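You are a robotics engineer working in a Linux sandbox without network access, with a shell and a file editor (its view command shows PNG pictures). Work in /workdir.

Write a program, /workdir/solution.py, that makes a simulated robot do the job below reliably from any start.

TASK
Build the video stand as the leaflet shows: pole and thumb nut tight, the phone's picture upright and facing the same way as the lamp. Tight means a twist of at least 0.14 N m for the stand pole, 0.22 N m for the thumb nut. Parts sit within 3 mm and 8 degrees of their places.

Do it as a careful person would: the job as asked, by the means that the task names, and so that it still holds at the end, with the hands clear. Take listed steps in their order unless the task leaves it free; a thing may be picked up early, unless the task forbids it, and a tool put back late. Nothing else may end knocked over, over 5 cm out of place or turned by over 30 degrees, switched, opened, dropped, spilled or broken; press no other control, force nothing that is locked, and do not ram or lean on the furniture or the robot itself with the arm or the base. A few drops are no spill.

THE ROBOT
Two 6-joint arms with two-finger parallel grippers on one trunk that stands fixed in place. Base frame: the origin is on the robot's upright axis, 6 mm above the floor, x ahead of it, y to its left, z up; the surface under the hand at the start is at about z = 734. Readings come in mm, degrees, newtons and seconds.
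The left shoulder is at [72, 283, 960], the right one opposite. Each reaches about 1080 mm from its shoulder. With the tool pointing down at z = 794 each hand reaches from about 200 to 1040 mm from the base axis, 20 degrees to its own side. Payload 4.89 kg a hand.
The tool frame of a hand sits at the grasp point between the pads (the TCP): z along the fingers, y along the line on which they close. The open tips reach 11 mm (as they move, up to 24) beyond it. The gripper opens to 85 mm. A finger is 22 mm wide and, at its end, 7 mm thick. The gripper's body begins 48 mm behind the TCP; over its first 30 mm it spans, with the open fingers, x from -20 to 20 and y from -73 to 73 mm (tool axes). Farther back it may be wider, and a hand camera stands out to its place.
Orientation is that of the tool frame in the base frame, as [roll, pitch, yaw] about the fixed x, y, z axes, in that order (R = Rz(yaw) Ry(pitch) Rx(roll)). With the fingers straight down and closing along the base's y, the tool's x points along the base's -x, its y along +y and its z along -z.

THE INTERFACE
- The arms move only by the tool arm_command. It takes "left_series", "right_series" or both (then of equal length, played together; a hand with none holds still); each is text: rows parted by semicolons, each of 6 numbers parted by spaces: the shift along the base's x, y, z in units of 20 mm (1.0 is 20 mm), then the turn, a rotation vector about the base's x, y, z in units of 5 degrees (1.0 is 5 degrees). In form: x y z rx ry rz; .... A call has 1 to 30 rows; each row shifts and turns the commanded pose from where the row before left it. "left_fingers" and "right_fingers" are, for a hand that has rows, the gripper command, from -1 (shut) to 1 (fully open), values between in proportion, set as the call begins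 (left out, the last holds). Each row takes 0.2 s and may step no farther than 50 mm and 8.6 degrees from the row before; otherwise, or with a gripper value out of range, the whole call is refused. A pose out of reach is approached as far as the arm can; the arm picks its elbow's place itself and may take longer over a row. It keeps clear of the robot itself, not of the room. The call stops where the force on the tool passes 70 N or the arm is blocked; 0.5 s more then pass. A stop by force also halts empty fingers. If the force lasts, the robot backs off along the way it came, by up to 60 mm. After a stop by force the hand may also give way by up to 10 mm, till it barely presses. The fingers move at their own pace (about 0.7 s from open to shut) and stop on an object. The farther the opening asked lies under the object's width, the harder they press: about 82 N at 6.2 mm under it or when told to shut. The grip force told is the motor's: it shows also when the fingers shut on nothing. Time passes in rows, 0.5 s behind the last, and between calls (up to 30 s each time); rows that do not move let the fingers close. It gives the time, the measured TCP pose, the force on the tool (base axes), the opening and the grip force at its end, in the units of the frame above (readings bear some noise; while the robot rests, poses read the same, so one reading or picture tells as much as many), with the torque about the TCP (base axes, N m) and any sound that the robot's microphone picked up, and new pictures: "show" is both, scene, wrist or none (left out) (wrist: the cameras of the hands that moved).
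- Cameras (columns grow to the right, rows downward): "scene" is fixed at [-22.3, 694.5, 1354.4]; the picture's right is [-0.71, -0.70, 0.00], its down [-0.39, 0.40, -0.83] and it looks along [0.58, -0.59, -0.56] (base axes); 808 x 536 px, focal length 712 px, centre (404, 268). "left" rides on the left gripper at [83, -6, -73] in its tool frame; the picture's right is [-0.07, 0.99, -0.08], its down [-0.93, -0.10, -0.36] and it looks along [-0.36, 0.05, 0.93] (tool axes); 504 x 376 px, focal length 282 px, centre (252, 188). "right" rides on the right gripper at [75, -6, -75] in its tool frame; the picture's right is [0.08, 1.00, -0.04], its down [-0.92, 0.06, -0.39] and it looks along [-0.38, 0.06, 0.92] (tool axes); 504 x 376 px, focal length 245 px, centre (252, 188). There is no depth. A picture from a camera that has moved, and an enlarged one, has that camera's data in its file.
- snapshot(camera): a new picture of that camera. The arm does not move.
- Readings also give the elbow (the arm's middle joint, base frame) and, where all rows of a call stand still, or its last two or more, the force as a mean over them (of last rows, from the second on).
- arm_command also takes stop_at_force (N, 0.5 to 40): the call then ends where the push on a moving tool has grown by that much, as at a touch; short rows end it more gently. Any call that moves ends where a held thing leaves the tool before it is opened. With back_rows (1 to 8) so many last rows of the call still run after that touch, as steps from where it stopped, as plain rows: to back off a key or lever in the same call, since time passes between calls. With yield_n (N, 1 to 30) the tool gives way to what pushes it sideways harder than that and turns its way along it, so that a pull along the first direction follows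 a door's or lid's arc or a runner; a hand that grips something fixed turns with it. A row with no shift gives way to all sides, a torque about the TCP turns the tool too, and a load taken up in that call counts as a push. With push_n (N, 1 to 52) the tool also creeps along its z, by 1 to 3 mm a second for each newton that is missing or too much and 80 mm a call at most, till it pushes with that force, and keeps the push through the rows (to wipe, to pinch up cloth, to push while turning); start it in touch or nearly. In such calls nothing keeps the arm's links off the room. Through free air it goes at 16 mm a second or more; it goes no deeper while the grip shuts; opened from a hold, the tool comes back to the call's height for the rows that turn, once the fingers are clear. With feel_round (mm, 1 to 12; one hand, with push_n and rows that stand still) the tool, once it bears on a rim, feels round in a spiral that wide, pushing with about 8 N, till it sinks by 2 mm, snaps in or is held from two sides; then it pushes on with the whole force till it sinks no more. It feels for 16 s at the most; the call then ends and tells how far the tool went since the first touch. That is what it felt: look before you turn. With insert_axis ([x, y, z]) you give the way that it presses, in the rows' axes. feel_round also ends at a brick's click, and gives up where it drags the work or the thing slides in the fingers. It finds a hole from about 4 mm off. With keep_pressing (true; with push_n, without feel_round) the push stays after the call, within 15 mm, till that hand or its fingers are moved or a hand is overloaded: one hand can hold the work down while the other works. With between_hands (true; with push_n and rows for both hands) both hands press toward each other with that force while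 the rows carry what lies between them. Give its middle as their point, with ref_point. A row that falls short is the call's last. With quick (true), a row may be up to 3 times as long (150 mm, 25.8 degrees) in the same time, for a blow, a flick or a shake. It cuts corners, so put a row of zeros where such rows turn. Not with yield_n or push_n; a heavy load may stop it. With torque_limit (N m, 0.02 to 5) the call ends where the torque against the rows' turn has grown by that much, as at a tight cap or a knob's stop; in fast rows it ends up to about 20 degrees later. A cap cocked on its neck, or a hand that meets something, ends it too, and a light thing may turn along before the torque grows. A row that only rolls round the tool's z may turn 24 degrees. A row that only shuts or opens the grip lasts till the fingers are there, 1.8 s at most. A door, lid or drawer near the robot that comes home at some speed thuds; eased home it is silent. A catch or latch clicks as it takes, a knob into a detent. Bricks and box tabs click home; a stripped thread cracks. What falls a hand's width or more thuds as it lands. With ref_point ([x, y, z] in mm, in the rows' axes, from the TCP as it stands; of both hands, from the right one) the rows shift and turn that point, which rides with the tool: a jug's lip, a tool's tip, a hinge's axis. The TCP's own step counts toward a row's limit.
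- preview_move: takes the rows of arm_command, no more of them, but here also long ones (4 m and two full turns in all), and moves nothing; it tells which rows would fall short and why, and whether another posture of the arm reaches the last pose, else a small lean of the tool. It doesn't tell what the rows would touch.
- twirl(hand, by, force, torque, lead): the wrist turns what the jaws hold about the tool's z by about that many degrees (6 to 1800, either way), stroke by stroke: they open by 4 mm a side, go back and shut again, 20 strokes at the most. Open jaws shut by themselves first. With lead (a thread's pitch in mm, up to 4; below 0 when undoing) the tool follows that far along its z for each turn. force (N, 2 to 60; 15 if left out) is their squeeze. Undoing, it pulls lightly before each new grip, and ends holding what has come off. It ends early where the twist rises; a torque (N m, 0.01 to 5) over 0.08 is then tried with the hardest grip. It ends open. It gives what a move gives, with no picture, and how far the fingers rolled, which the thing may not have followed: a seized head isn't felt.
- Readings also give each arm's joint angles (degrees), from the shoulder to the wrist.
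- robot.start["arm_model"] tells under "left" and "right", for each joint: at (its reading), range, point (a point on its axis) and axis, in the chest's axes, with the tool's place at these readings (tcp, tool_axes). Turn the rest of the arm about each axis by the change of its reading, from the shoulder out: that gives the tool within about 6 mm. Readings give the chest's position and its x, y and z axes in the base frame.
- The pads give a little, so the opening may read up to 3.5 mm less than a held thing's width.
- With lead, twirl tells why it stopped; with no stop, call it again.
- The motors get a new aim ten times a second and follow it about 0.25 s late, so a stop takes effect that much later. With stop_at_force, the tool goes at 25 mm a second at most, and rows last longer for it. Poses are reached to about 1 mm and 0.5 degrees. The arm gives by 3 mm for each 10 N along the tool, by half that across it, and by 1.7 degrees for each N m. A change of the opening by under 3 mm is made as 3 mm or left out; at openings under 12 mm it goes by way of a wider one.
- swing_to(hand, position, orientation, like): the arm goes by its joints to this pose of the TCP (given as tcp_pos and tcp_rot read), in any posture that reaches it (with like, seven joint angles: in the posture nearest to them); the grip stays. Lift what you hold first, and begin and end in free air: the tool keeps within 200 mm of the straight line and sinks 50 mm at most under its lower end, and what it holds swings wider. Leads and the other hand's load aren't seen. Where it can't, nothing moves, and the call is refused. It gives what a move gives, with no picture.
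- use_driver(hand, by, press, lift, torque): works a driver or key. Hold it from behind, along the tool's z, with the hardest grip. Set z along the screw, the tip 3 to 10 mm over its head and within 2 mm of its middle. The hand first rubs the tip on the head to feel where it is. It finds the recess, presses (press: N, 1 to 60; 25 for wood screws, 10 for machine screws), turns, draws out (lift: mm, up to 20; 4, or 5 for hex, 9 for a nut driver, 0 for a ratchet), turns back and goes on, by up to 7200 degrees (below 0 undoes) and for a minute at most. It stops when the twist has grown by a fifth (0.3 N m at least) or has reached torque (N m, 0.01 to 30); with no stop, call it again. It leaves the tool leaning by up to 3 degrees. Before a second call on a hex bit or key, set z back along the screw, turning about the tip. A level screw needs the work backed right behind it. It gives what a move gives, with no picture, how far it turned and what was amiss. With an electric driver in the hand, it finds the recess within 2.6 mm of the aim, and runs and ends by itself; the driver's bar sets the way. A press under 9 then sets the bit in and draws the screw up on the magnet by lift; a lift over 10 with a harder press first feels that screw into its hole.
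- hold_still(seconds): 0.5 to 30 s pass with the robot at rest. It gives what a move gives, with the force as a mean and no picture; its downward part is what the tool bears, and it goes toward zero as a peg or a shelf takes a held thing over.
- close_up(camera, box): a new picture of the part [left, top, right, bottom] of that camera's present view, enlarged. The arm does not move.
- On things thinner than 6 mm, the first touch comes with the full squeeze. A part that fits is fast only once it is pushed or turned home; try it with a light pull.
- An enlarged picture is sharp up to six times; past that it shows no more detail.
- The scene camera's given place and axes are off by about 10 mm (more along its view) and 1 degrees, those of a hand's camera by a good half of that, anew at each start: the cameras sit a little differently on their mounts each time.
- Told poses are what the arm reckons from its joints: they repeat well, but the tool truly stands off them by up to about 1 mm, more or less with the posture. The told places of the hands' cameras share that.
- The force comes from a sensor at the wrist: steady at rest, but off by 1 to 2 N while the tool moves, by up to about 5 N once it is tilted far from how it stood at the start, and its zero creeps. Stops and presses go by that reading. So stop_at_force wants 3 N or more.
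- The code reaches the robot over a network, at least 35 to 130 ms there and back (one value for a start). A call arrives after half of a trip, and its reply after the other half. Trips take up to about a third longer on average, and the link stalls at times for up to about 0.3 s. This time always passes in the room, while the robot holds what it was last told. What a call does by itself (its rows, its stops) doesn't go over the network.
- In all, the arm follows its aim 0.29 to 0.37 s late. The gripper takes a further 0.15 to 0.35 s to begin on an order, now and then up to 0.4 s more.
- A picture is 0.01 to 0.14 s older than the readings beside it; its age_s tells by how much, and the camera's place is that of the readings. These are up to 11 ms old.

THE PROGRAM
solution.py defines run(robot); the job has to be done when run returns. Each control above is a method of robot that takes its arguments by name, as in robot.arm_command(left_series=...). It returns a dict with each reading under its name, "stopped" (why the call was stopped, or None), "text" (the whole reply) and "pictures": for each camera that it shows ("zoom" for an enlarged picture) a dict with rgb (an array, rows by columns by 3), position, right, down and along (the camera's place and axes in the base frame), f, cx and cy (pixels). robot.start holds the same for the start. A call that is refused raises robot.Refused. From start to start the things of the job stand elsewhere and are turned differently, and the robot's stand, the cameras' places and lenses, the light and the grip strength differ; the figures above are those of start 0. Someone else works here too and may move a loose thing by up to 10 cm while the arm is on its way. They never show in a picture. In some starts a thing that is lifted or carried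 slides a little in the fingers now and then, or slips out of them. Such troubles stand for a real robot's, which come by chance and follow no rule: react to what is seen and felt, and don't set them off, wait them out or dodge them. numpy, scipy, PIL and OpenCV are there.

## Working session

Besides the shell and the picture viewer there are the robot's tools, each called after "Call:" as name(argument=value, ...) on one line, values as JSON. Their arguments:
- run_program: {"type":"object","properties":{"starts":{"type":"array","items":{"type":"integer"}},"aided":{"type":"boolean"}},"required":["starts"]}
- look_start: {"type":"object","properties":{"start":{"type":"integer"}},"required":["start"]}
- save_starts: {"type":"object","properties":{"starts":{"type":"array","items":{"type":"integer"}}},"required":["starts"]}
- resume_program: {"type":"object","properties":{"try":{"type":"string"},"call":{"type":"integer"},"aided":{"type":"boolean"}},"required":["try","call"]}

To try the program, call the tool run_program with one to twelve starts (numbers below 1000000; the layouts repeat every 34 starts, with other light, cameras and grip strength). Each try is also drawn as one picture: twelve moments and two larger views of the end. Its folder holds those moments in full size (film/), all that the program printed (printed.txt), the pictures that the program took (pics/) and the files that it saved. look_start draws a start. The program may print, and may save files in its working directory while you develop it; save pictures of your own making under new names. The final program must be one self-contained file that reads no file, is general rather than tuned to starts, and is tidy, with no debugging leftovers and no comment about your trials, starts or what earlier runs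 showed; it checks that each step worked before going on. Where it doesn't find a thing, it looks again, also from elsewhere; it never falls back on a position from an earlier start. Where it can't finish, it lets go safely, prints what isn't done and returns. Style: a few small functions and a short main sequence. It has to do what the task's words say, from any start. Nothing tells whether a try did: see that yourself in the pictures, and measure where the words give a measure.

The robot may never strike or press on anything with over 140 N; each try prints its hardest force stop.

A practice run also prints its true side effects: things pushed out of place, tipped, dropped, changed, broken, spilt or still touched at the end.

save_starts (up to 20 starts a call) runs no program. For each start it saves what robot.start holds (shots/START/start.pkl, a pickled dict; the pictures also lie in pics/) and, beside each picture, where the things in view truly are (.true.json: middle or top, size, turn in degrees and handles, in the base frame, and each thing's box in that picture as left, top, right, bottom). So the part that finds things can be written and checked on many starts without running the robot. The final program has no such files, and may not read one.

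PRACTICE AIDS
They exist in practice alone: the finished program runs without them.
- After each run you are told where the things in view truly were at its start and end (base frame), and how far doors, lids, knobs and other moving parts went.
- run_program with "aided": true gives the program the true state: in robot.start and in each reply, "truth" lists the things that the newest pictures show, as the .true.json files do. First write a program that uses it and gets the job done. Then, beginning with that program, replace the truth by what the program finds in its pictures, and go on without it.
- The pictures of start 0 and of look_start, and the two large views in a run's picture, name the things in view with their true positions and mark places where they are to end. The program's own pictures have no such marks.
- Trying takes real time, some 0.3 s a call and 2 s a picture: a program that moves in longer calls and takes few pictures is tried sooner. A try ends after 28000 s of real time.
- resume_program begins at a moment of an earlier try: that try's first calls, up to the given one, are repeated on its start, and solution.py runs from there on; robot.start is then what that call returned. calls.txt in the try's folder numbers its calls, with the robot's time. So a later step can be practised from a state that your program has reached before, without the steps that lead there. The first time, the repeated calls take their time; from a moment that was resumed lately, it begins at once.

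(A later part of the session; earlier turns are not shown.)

View /workdir/view/a.png

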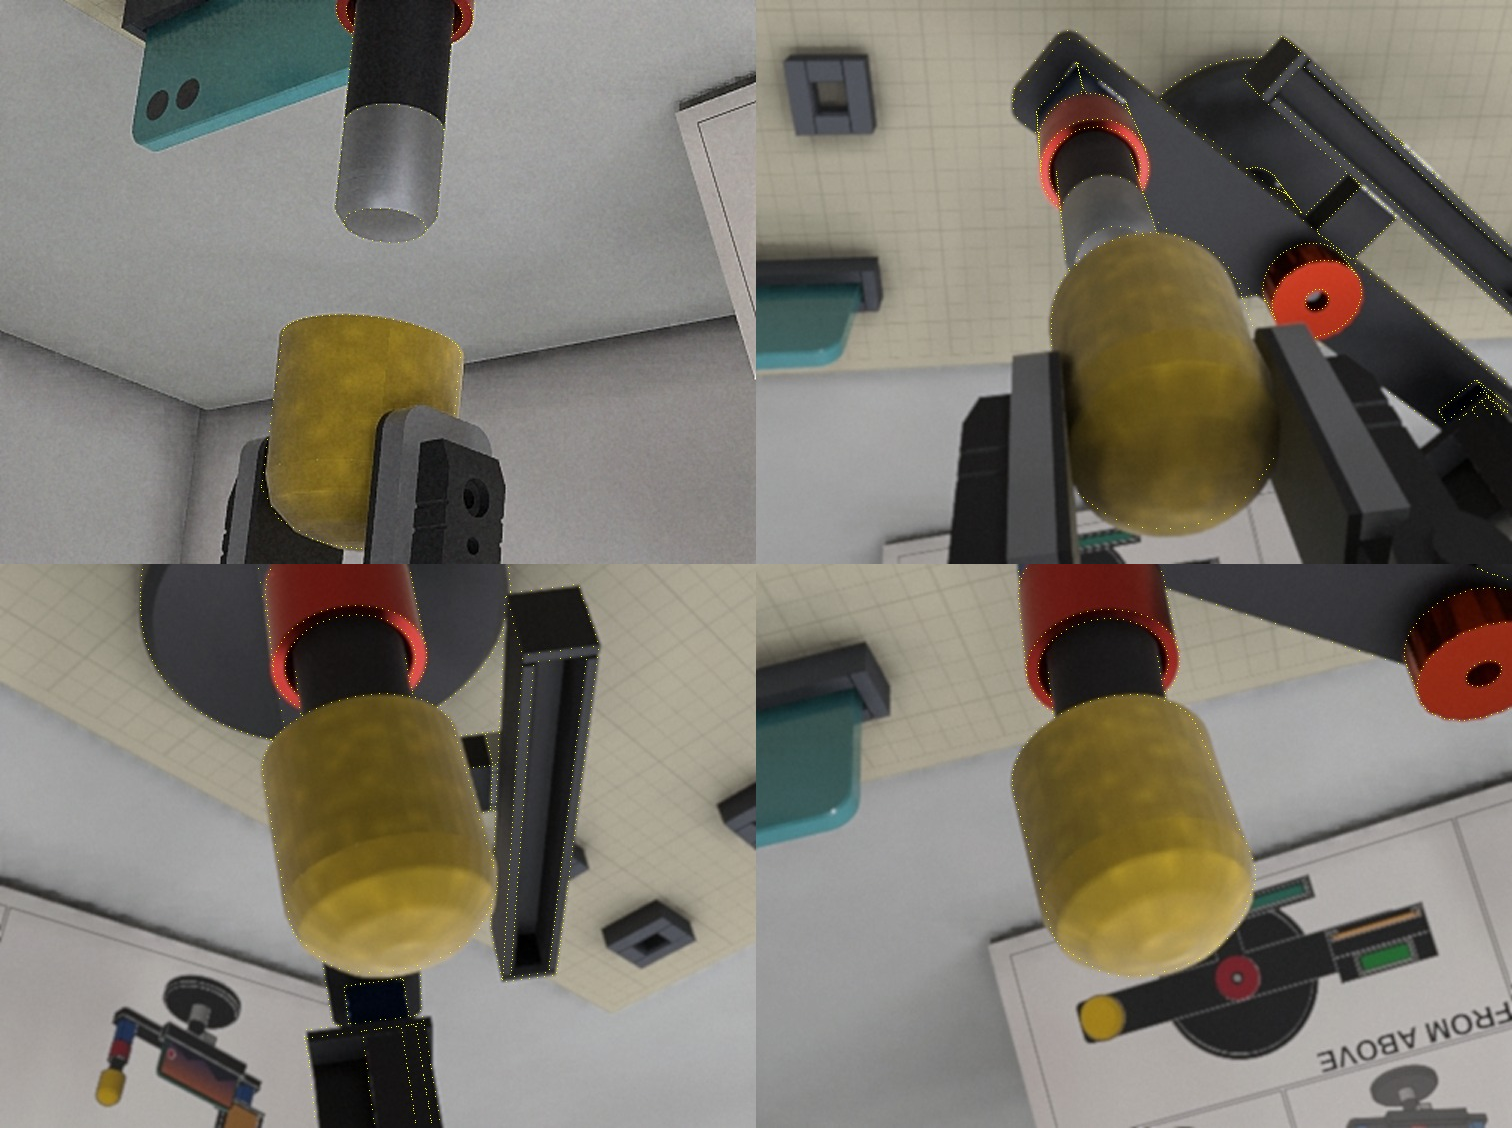

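```bash
cd /workdir && wc -l src/*.py && cat src/h_handle.py src/i_main.py
```

```text
  198 src/a_geometry.py
  150 src/b_parts.py
  174 src/c_arm.py
  280 src/d_vision.py
  183 src/e_bench.py
  191 src/f_search.py
  152 src/g_plan.py
  154 src/h_handle.py
  108 src/i_main.py
 1590 total
# ---------------------------------------------------------------- handling the parts

HOVER = 26          # how far over its seat's rim a part is measured; it may have slid down in the fingers
TOUCH = 4           # the force at which a lowered part counts as resting
SNUG = 0.08         # the twist, in N m, that tells that a thread is run down
PITCH = 1.25
WRIST_END = 155     # how far the wrist may roll


def let_go(arm, distance=APPROACH):
    arm.load = None
    arm.fingers(wide_enough(arm.opening))
    arm.move(arm.aim @ pose(-Z * distance), step=10)


def close_on(part, plan):
    arm = plan.arm
    arm.fingers(plan.width - plan.squeeze)
    if not max(plan.width - 4.5, 1) < arm.opening < plan.width + 2:
        let_go(arm)
        raise Setback(f"the fingers missed the {part.name}")
    arm.take(part, plan.hold)


def grasp(bench, part, plan):
    arm, tool = plan.arm, part.pose @ inv(plan.hold)
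    bench.set_fingers(arm, plan.opening)
    bench.go(arm, tool @ pose(-Z * APPROACH))
    seen, view = replace(part), bench.close_view(arm, part.middle, 2 * part.shape.radius + 30)
    score, = fit([[seen]], [view], bench.things(), (3, 2, 1.5), level=[seen])
    if score < 0.7 * LIKELY or norm(view.project(seen.middle) - view.project(part.middle)) * view.grain > 4:
        raise Setback(f"the {part.name} is no longer where it was")
    arm.reach(tool @ pose(-Z * (APPROACH - 6)))
    arm.move(arm.aim @ pose(Z * (APPROACH - 6)), stop_at_force=8)
    if not arm.near(tool):
        arm.move(tool @ pose(-Z * APPROACH))
        raise Setback(f"the fingers met something beside the {part.name}")
    close_on(part, plan)


def pick_up(bench, part, plan):
    bench.park(bench.other(plan.arm))
    grasp(bench, part, plan)
    way_out = part.pose[:3, 2] if part.pose[2, 2] > 0.98 else Z
    plan.arm.move(pose(way_out * max(25, part.kind.depth + 8)) @ plan.arm.aim, step=5, stop_at_force=8)


def hover(bench, arm, target, depth):
    """Brings the held part over the target, and the other hand's camera to where it sees it from another side."""
    part = arm.load
    bench.go(arm, pose(Z * (depth + HOVER)) @ target @ inv(arm.hold))
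    low = part.shape.cloud[(part.shape.cloud[:, 2] < 11) & (np.abs(part.shape.cloud[:, 0]) < 40)]
    go_and_see(bench, bench.other(arm), put(part.frame, thinned(low, 60)), [arm.eye], (68, 55), 270)


def measure(bench, arm, *groups):
    """Measures how the part sits in the hand, and the groups of things under it, with both hands' cameras."""
    part, others = arm.load, bench.things()
    views = [bench.close_view(each, part.pose[:3, 3] - HOVER / 2 * Z, 1.2 * part.shape.radius + 75) for each in bench.arms]
    downhill = unit(arm.tool[:3, 1] * arm.tool[2, 1] - Z)
    slid = {slide: replace(part, pose=pose(downhill * slide) @ part.pose) for slide in range(0, 25, 6)}
    seen = slid[max(slid, key=lambda slide: fit([[slid[slide]]], views, others, ROUNDS[1:])[0] - slide / 500)]
    if min(fit([[seen], *groups], views, others, ROUNDS[1:] + (1, 1), level=bench.parts)) < 0.7 * LIKELY:
        raise Setback(f"the {part.name} and its place don't look as they should")
    part.pose, arm.hold = seen.pose, inv(arm.tool) @ seen.pose


def lower(arm, target, depth):
    """Lowers the held part straight onto the target; gives how far above that it came to rest."""
    above = pose(Z * (depth + 4)) @ target @ inv(arm.hold)
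    arm.reach(above, step=5, stop_at_force=2 * TOUCH)
    if arm.near(above):
        arm.move(pose(-Z * (depth + 7)) @ arm.aim, step=1.5, stop_at_force=TOUCH)
    return (arm.load.pose - target)[2, 3]


def set_down(bench, arm, target):
    part = arm.load
    hover(bench, arm, target, 10)
    with suppress(Setback):
        measure(bench, arm)
    lower(arm, target, 10)
    let_go(arm)
    part.pose = target


def hand_over(bench, part, first, second):
    pick_up(bench, part, first)
    bench.go(first.arm, first.target @ inv(first.hold))
    bench.set_fingers(second.arm, second.opening)
    bench.go(second.arm, part.pose @ inv(second.hold) @ pose(-Z * 2 * APPROACH))
    measure(bench, first.arm)
    grasp(bench, part, second)
    let_go(first.arm, 2 * APPROACH)


def tighten(part, plan, torque, push):
    """Grips hard and turns on degree by degree, pressing so that the foot stays put; tells whether that torque was felt.

    It gives up once the fingers have slid so far down that they might rub on something else.
    """
    arm, level = plan.arm, (part.seats()[0] @ inv(plan.hold))[2, 3]
    arm.move(pose(Z * (level + 2 - arm.tool[2, 3])) @ arm.aim @ pose(turn=Z * min(0, WRIST_END - 60 - arm.roll)))
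    slack = arm.moment[2]
    close_on(part, plan)
    for _ in range(45):
        arm.follow([arm.aim @ pose(turn=Z)] * 2, push_n=push)
        tight, sunk = arm.moment[2] - slack > torque, arm.tool[2, 3] < level - 3
        if tight or sunk:
            break
    arm.ease()
    return tight and not sunk


def screw_tight(bench, part, plan):
    """Starts the held part on its thread, runs it down, tightens it and lets go; tells whether it got tight."""
    arm, tight = plan.arm, False
    bench.park(bench.other(arm))
    arm.move(arm.aim @ pose(turn=Z * np.clip(WRIST_END - arm.roll, 0, 90)), push_n=6, torque_limit=SNUG)
    arm.ease()
    for margin, push in (1.65, 16), (1.65, 16), (1.65, 18), (1.5, 22), (1.4, 28), (1.25, 22):
        arm.load = None
        snug = arm.read(bench.robot.twirl(hand=arm.side, by=1800, force=30, torque=SNUG, lead=PITCH))["stopped"]
        if tight := snug and tighten(part, plan, margin * part.kind.torque, push):
            break
    let_go(arm)
    return tight


def insert(bench, arm, plan):
    """Puts the held part into its seat, or onto its thread.

    Where the part lands on the rim, it is measured again and tried a little to the sides.
    """
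    part, depth = arm.load, arm.load.kind.depth * arm.load.size
    on_parent = inv(part.parent.pose) @ plan.target
    for nudge in 0 * X, 0 * X, 1.3 * X, -1.3 * X, 1.3 * Y, -1.3 * Y:
        hover(bench, arm, part.parent.pose @ on_parent, depth)
        measure(bench, arm, bench.stand(part.parent))
        short = lower(arm, part.parent.pose @ on_parent @ pose(nudge), depth)
        if short < (depth - 1 if part.kind.torque else 2.5):
            return
        arm.move(pose(Z * (depth + HOVER - short)) @ arm.aim, step=8)
    raise Setback(f"the {part.name} did not go in")


def sits(bench, part, views=None):
    """Whether the views, or else those of the hands as they stand, show the part in a seat; if so, it is fitted."""
    views = views or [bench.close_view(arm, part.middle, 2 * part.shape.radius + 40) for arm in bench.arms]
    score, _ = fit([[part], bench.stand(part.parent)], views, bench.things(), ROUNDS[2:] + (1,), level=[part.parent])
    seat = min(part.seats(), key=lambda seat: norm(turn_between(seat, part.pose)))
    if score > 0.7 * LIKELY and alike(part.pose, seat, 2.5, 30) and angle_between(part.pose[:3, 2], Z) < 6:
        part.pose, part.fitted = seat if part.kind is BAR else part.seats()[0], True
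    return part.fitted
# ---------------------------------------------------------------- the job

def rearrange(bench, part, seats):
    """Lays the part down so that it can be taken better; if it can't be taken at all, moves a near neighbour."""
    if part.pose[2, 2] < -0.8:
        plan = first_of(moving_plan(bench, part, pose(turn=axis * 90)) for axis in (X, -X, Y, -Y))
    else:
        plan = first_of(staging_plan(bench, part, seats, attitude) for attitude in (np.eye(4), part.pose))
    if plan and Space(bench, bench.things(part)).beside(hand_shape(plan.opening), part.pose @ inv(plan.hold)) < 3:
        plan = moving_plan(bench, part, part.pose) or plan
    gaps = {thing: thing.shape.gap(put(inv(thing.frame) @ part.frame, part.shape.cloud)).min()
            for thing in bench.things(bench.board, bench.leaflet, part) if not thing.fitted}
    for thing in [part] + sorted((thing for thing in gaps if gaps[thing] < 70), key=gaps.get):
        if thing is not part:
            locate(bench, thing)
        if plan := plan or moving_plan(bench, thing, thing.pose):
            pick_up(bench, thing, plan)
            return set_down(bench, plan.arm, plan.target)
    raise Setback(f"no grip on the {part.name} is within reach")


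def fetch(bench, part):
    """Gets the part into a hand so that it can be fitted, and gives that plan; or only lays it better and gives None."""
    seats = roomiest(bench, part) if part.kind is BAR else part.seats()
    if plan := direct_plan(bench, part, seats):
        pick_up(bench, part, plan)
        return plan
    if (part.kind.symmetry > 90 or part.pose[2, 2] < -0.5) and (relay := relay_plans(bench, part, seats)):
        hand_over(bench, part, *relay)
        return relay[1]
    return rearrange(bench, part, seats)


def put_aside(bench):
    """Lays down what the hands still hold, upright or as it lay; at worst right under where it is."""
    for arm in filter(lambda arm: arm.busy, bench.arms):
        part, space = arm.load, Space(bench, bench.things(arm.load))
        tools = [place @ inv(arm.hold) for attitude in (np.eye(4), arm.source) for place in free_places(bench, part, attitude)]
        for tool in sorted(tools, key=lambda tool: lean(tool) / 10 + strain(space, arm, arm.hand, tool, 25))[:4]:
            with suppress(Setback):
                set_down(bench, arm, tool @ arm.hold)
            if not arm.busy:
                break
        else:
            arm.move(pose(-Z * bench.height(arm.tool[:3, 3])) @ arm.aim, step=5, stop_at_force=TOUCH)
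            let_go(arm)


def fit_part(bench, part):
    """One try at fitting the part, from wherever it is. What is on its thread already is never lifted."""
    put_aside(bench)
    views, seat = locate(bench, part), part.seats()[0]
    offset = min((part.middle - replace(part, pose=seat).middle for seat in part.seats()), key=norm)
    over_seat = norm(offset * (1, 1, 0.4)) < 4.5
    if over_seat and part.kind.torque:
        part.pose = pose(offset) @ seat
        if not (plan := direct_plan(bench, part, [seat])):
            raise Setback(f"no grip on the {part.name} is within reach")
        grasp(bench, part, plan)
    elif over_seat and sits(bench, part, views):
        return
    elif plan := fetch(bench, part):
        insert(bench, plan.arm, plan)
    else:
        return
    if not part.kind.torque:
        let_go(plan.arm)
        sits(bench, part)
    elif screw_tight(bench, part, plan):
        locate_stand(bench)
        part.pose = part.seats()[0]
        sits(bench, part, close_views(bench, part))
    if not part.fitted:
        raise Setback(f"the {part.name} is not fast in its place")


def install(bench, part):
    part.fitted = False
    for arm in bench.arms:
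        arm.barred.clear()
    for _ in range(12):
        try:
            fit_part(bench, part)
        except (Setback, bench.robot.Refused) as setback:
            print(f"Trying again: {setback}.")
            with suppress(Setback):
                put_aside(bench)
            locate_stand(bench)
        if part.fitted:
            return print(f"The {part.name} is in its place.")
    raise Setback(f"the {part.name} could not be fitted")


def run(robot):
    bench = Bench(robot)
    topmost = [part for part in bench.parts if not part.kind.torque and all(other.parent is not part for other in bench.parts)]
    try:
        survey(bench)
        locate_stand(bench)
        for part in bench.parts[1:] + topmost:
            install(bench, part)
        print("The video stand is built.")
    except (Setback, robot.Refused) as trouble:
        print(f"Stopped: {trouble}. Not fitted:", ", ".join(part.name for part in bench.parts if not part.fitted))
        with suppress(Setback):
            put_aside(bench)
    for arm in 2 * bench.arms:
        bench.park(arm)
```

```bash
cd /workdir && cat build.sh && cat dev/main_x.py && cat dev/trace.py && cat dev/hooks.py && cat tools/lg.sh tools/ed.py
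```

```text
#!/bin/bash
# build.sh            -> final program;  build.sh dev [main]  -> with logging hooks (and another main)
cd /workdir
python - "$@" <<'PY'
import sys,glob
files=sorted(glob.glob('src/*.py'))
core="\n\n\n".join(open(f).read().strip("\n") for f in files)+"\n"
open('dev/core.py','w').write(core+"\n\n"+open('dev/hooks.py').read())
out=core
if len(sys.argv)>1:
    for f in ['dev/hooks.py']+[f'dev/{n}.py' for n in sys.argv[2:]]: out+="\n\n"+open(f).read()
open('solution.py','w').write(out)
compile(out,'solution.py','exec')
PY
python -c "import runpy; runpy.run_path('/workdir/solution.py')['run']" || echo BUILD BROKEN
_follow = Arm.follow
def follow(arm, poses, opening=None, **o):
    r = _follow(arm, poses, opening, **o)
    if 'push_n' in o or (opening is not None and opening < 5):
        b = BENCH[0]; feel(arm, '      %s roll %.1f tilt %s' % (o.get('push_n', 'shut'), arm.roll, np.degrees(arm.tool[:2, 2])))
        b.robot.snapshot(camera=arm.side); log('         ', [(true_of(b.parts[i]) or {}).get('yaw') for i in (0, 1, 3)], true_of(b.parts[3])['centre'], true_of(b.parts[0]).get('tilt'))
    return r
Arm.follow = follow
_i = install
def install(b, p):
    if p.kind is RISER: raise Setback('enough')
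    _i(b, p)
def run(robot): resume_with(robot, '/workdir/runs/023_start2/state_thumb_nut.pkl')
import traceback
BENCH = []; TIGHT = []
def traced(name, before=None, after=None):
    f = globals()[name]
    def g(*a, **k):
        if before: before(*a, **k)
        r = f(*a, **k)
        if after: after(r, *a, **k)
        return r
    globals()[name] = g
def short(part): return part.name.replace(' ', '_').replace("'", '')
def aided(): return bool(Spy.truth)
traced('survey', lambda b: BENCH.append(b), lambda r, b: (log('surveyed; missing', [p.name for p in b.parts if p.pose is None], 'k %.3f' % b.board.size), save_state(b, 'survey')))
traced('install', lambda b, p: (log('=====', p.name), save_state(b, short(p) + '_again' * p.fitted)))
traced('grasp', lambda b, p, plan: (log('grasp', p.name, plan.arm.side, 'cost %.1f w %.1f lean %.0f/%.0f' % (plan.cost, plan.width, lean(p.pose @ inv(plan.hold)), lean(plan.target @ inv(plan.hold))), 'err', error_of(p) if aided() else '')),
       lambda r, b, p, plan: feel(plan.arm, '   held', p.pose @ inv(plan.hold)))
traced('lower', None, lambda r, arm, target, depth: feel(arm, '   lowered %.1f' % r, target @ inv(arm.hold)))
def _ti(r, part, plan, torque, push):
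    b = BENCH[0]; feel(plan.arm, '   tighten %s %.2f push %d roll %.0f' % (r, torque, push, plan.arm.roll), part.seats()[0] @ inv(plan.hold))
    log('   Mz', ' '.join(MZ)); MZ.clear()
    if not r: EVENTS.append(f'c{Spy.n} loose')
    if aided(): truly(b, *b.parts[:4]); TIGHT.append([(true_of(b.parts[i]) or {}).get('yaw') for i in (0, 1, 3)])
def _t0(part, plan, *a):
    MZ.clear(); feel(plan.arm, '   snug roll %.0f' % plan.arm.roll, part.seats()[0] @ inv(plan.hold))
    if aided(): truly(BENCH[0], *BENCH[0].parts[:4])
traced('tighten', _t0, _ti)
MZ = []; _follow = Arm.follow
def _fo(arm, poses, opening=None, **o):
    r = _follow(arm, poses, opening, **o)
    if 'push_n' in o: MZ.append('%d' % round(100 * arm.moment[2]))
    return r
Arm.follow = _fo
traced('set_down', lambda b, arm, t: log('set_down', arm.load.name, t[:3, 3], 'tilt %.0f' % angle_between(t[:3, 2], Z)))
traced('hand_over', lambda b, p, *a: log('hand_over', p.name))
traced('sweep', lambda b, bearings: log('sweep', bearings))
traced('sight', None, lambda r, b, t: log('   sight', t.name, len(r), 'views', 'LOST' if t.pose is None else error_of(t) if aided() else t.middle))
def verdict(b):
    for c in ('scene', 'left', 'right'): b.robot.snapshot(camera=c)
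    T = {p.name: true_of(p) if p.pose is not None else None for p in b.parts}; out = []; bad = []
    def frame(p):
        t = T[p.name]; sym = p.kind.symmetry; own = heading(p.pose)
        yaw = own if sym == ROUND else own + (t['yaw'] - own + sym / 2) % sym - sym / 2 if p.kind is not LAMP else t['yaw'] - 90 * round((t['yaw'] - own) / 90)
        return pose(t['centre'], Z * yaw) @ pose(-p.shape.middle * p.size)
    for p in b.parts[1:]:
        if not T[p.name] or not T[p.parent.name]: bad.append(p.name + '?'); continue
        d = put(inv(frame(p.parent)), frame(p)[:3, 3]) - np.multiply(p.seat, p.size); tilt = T[p.name].get('tilt') or 0
        out += ['%s %.1f/%d' % (p.name[-5:], norm(d), tilt)] * bool(norm(d) > 1.9 or tilt > 2)
        if norm(d) > 2.6 or tilt > 6: bad.append(p.name)
    for p in b.parts[8], b.parts[13]:
        if T[p.name] and T['cross bar']:
            d = (T[p.name]['yaw'] - T['cross bar']['yaw'] + 180) % 360 - 180; out.append('yaw %d' % d)
            if abs(d) > 5: bad.append(p.name + ' yaw')
    out.append('turns %s' % [T[n] and T[n].get('yaw') for n in ('stand foot', 'stand pole', 'thumb nut')] + ' were %s' % TIGHT[-1:])
    log('VERDICT', 'OK' if not bad else f'BAD {bad}', '|', ' '.join(out))
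def guarded(body, robot):
    try: body(robot)
    except Exception: traceback.print_exc(file=sys.stdout); EVENTS.insert(0, 'CRASH')
    print(' ' * 2000)
    if BENCH and aided(): verdict(BENCH[0])
    print('EVENTS', ' '.join(EVENTS)[:600])
_print = print; EVENTS = []
def print(*a, **k):
    if a and str(a[0]).startswith(('Trying', 'Stopped')): EVENTS.append(f'c{Spy.n} ' + a[0].replace('Trying again: ', ''))
    _print(*a, **k)
_run = run
def run(robot): guarded(_run, Spy(robot))
def resume_with(robot, path):
    global Bench, survey
    robot = Spy(robot); b = load_state(robot, path); BENCH.append(b)
    _install = install; Bench = lambda r: b; survey = lambda b: None
    done = [p for p in b.parts if p.fitted]; globals()['install'] = lambda b, p: done.remove(p) if p in done else _install(b, p)
    if b.parts[1].fitted:
        _ls = locate_stand
        def once(b): globals()['locate_stand'] = _ls
        globals()['locate_stand'] = once
    guarded(_run, robot)
# ================================================================ dev hooks
import time, pickle, os, sys, json
np.set_printoptions(precision=1, suppress=True, linewidth=220)
T0 = time.time()
def log(*a): print(f"[{time.time()-T0:5.0f}|{time.process_time():4.0f}|c{Spy.n}]", *a, flush=True)
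class Spy:
    n = 0; truth = {}; last = None
    def __init__(s, robot):
        s._r = robot; s.Refused = robot.Refused; s.start = dict(robot.start); s.note(robot.start)
    def note(s, r):
        ts = r.get('truth') or []
        for name in {t['name'] for t in ts}:
            new = [t for t in ts if t['name'] == name]
            if name == 'riser' and len(new) == 1:
                old = Spy.truth.get(name, [])
                old = sorted(old, key=lambda t: -norm(np.subtract(t['centre'], new[0]['centre'])))[:1]
                new += [t for t in old if norm(np.subtract(t['centre'], new[0]['centre'])) > 15]
            Spy.truth[name] = new
    def __getattr__(s, name):
        def call(**kw):
            r = getattr(s._r, name)(**kw); Spy.n += 1; s.note(r); Spy.last = r if 'left_moment' in r else Spy.last
            if name not in ('close_up', 'snapshot'):
                extra = [l for l in r['text'].split('\n') if l and not l.startswith(('t:', 'left_', 'right_', 'chest', 'left joints allow', 'right joints allow', 'truth')) and 'stops so far' not in l]
                extra = [l.replace('the force on the tool changed by as much as was asked', 'touch').replace("; the commanded pose now lies on the row's line, as far along as the tool got", '') for l in extra]
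                if extra and not (len(extra) == 1 and extra[0].endswith('touch')): log('   <', name, [k for k in kw if 'series' not in k], ' | '.join(extra)[:400])
            return r
        return call
def pack(views):
    return [dict(side=v.arm.side, told=v.told, focal=v.focal, centre=v.centre, grain=v.grain, white=v.arm.white, mount_error=v.arm.mount_error,
                 png=cv2.imencode('.png', v.image)[1], hands=[(OPENING.get(id(s), 85), f) for s, f in v.hands]) for v in views]
OPENING = {}
_hand_shape = hand_shape
def hand_shape(*o):
    s = _hand_shape(*o); OPENING[id(s)] = o[0]; return s
def slim(start):
    st = dict(start); st['pictures'] = {k: dict(v, rgb=None) for k, v in start['pictures'].items()}; return st
def overlay(view, things, others=(), zoom=1, colour=(0, 255, 255)):
    im = cv2.resize(view.image[..., ::-1], None, fx=zoom, fy=zoom, interpolation=cv2.INTER_CUBIC)
    for t in things:
        if t.pose is None or not view.covers(t): continue
        pts = put(t.frame, t.shape.seen_edges(put(inv(t.frame), view.eye), 900)[0])
        pts = pts[view.shows(pts, [o for o in others if o.name != t.name])]
        for u in ((view.project(pts) + .5) * zoom - .5).round().astype(int): im[u[1], u[0]] = colour
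    return im
def true_of(thing, truth=None):
    name = 'riser' if 'riser' in thing.name else {'leaflet': 'video stand leaflet', 'work board': 'beige work board'}.get(thing.name, thing.name)
    ts = (truth or Spy.truth).get(name)
    return min(ts, key=lambda t: norm(t['centre'] - thing.middle)) if ts else None
def error_of(thing, truth=None):
    t = true_of(thing, truth)
    if t is None: return None
    d = thing.middle - t['centre']; sym = thing.kind.symmetry; tilt = angle_between(thing.pose[:3, 2], Z)
    dy = 0 if sym == ROUND or t.get('tilt', 0) > 10 else (heading(thing.pose) - t['yaw'] + sym / 2) % sym - sym / 2
    return np.r_[d, dy, tilt - t.get('tilt', 0)]
def save_state(bench, tag):
    d = dict(call=Spy.n, start=slim(bench.robot.start), things=[(t.pose, t.size, t.fitted) for t in (bench.board, bench.leaflet, *bench.parts)],
             arms=[dict({k: v for k, v in vars(a).items() if k not in ('robot', 'load')}, load=a.load and bench.parts.index(a.load)) for a in bench.arms])
    pickle.dump(d, open(f'state_{tag}.pkl', 'wb')); log('STATE', tag)
def load_state(robot, path):
    d = pickle.load(open(path, 'rb')); robot.start = d['start']; bench = Bench(robot); Spy.n = d['call']
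    for t, v in zip((bench.board, bench.leaflet, *bench.parts), d['things']): t.pose, t.size, t.fitted = v
    for a, v in zip(bench.arms, d['arms']): vars(a).update(v); a.load = None if v['load'] is None else bench.parts[v['load']]
    return bench
def report(bench, *things):
    bench.robot.snapshot(camera='scene')
    for t in things: log('   err', t.name, error_of(t), 'tilt %.1f' % angle_between(t.pose[:3, 2], Z), (true_of(t) or {}).get('foot_top_z'))
def feel(arm, tag, goal=None):
    r = Spy.last; h = arm.side
    log(tag, 'd', (arm.tool - goal)[:3, 3] if goal is not None else arm.tool[:3, 3], 'F', r[h + '_wrist_force'], 'M', r[h + '_moment'], 'open', r[h + '_opening'], r[h + '_grip_force'])
_fit = fit; SHOT = [0]
def fit(groups, views, others, reaches, *a, **k):
    before = [g[0].pose.copy() for g in groups]; r = _fit(groups, views, others, reaches, *a, **k); who = sys._getframe(1).f_code.co_name
    if who not in ('settled', 'calibrate', 'survey', '<module>') and views and os.environ.get('OFFLINE') is None:
        log('   fit', who, *[f"{g[0].name} {s:.2f} moved {(g[0].pose - b)[:3, 3]} {turn_between(b, g[0].pose)}" for g, s, b in zip(groups, r, before)])
        things = [t for g in groups for t in g]
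        cv2.imwrite(f'ov_{Spy.n:04d}_{who}.jpg', np.hstack([overlay(v, things, others, 1.5) for v in views]), [1, 92])
        pickle.dump(dict(views=pack(views), things=[(t.name, t.pose, t.size) for t in things], others=[(t.name, t.pose, t.size) for t in others]), open(f'fit_{Spy.n:04d}_{who}.pkl', 'wb'))
    return r
def truly(bench, *things):
    bench.robot.snapshot(camera='scene')
    log('   TRUE', *[f"{t.name[-6:]} {u['centre']} y{u.get('yaw')} t{u.get('tilt')} {u.get('foot_top_z', u.get('top_z'))};" for t in things for u in [true_of(t)] if u])
#!/bin/bash
# lg.sh run from to : log lines between two call numbers
awk -v a=$2 -v b=$3 '{ if (match($0,/\|c[0-9]+\]/)) c=substr($0,RSTART+2,RLENGTH-3)+0; if (c>=a && c<=b && $0 !~ /STATE/ && NF) print }' /workdir/runs/$1/printed.txt | sed 's/^\[ *[0-9]*| *[0-9]*|/[/; s/  */ /g' | cut -c1-${4:-190}
def sub(p,*pairs):
    s=open(p).read()
    for a,b in pairs:
        assert a in s,(p,a); s=s.replace(a,b)
    open(p,'w').write(s)
def between(p,a,b,new):
    s=open(p).read(); i=s.index(a); j=s.index(b,i) if b else len(s)
    open(p,'w').write(s[:i]+new+s[j:])
```

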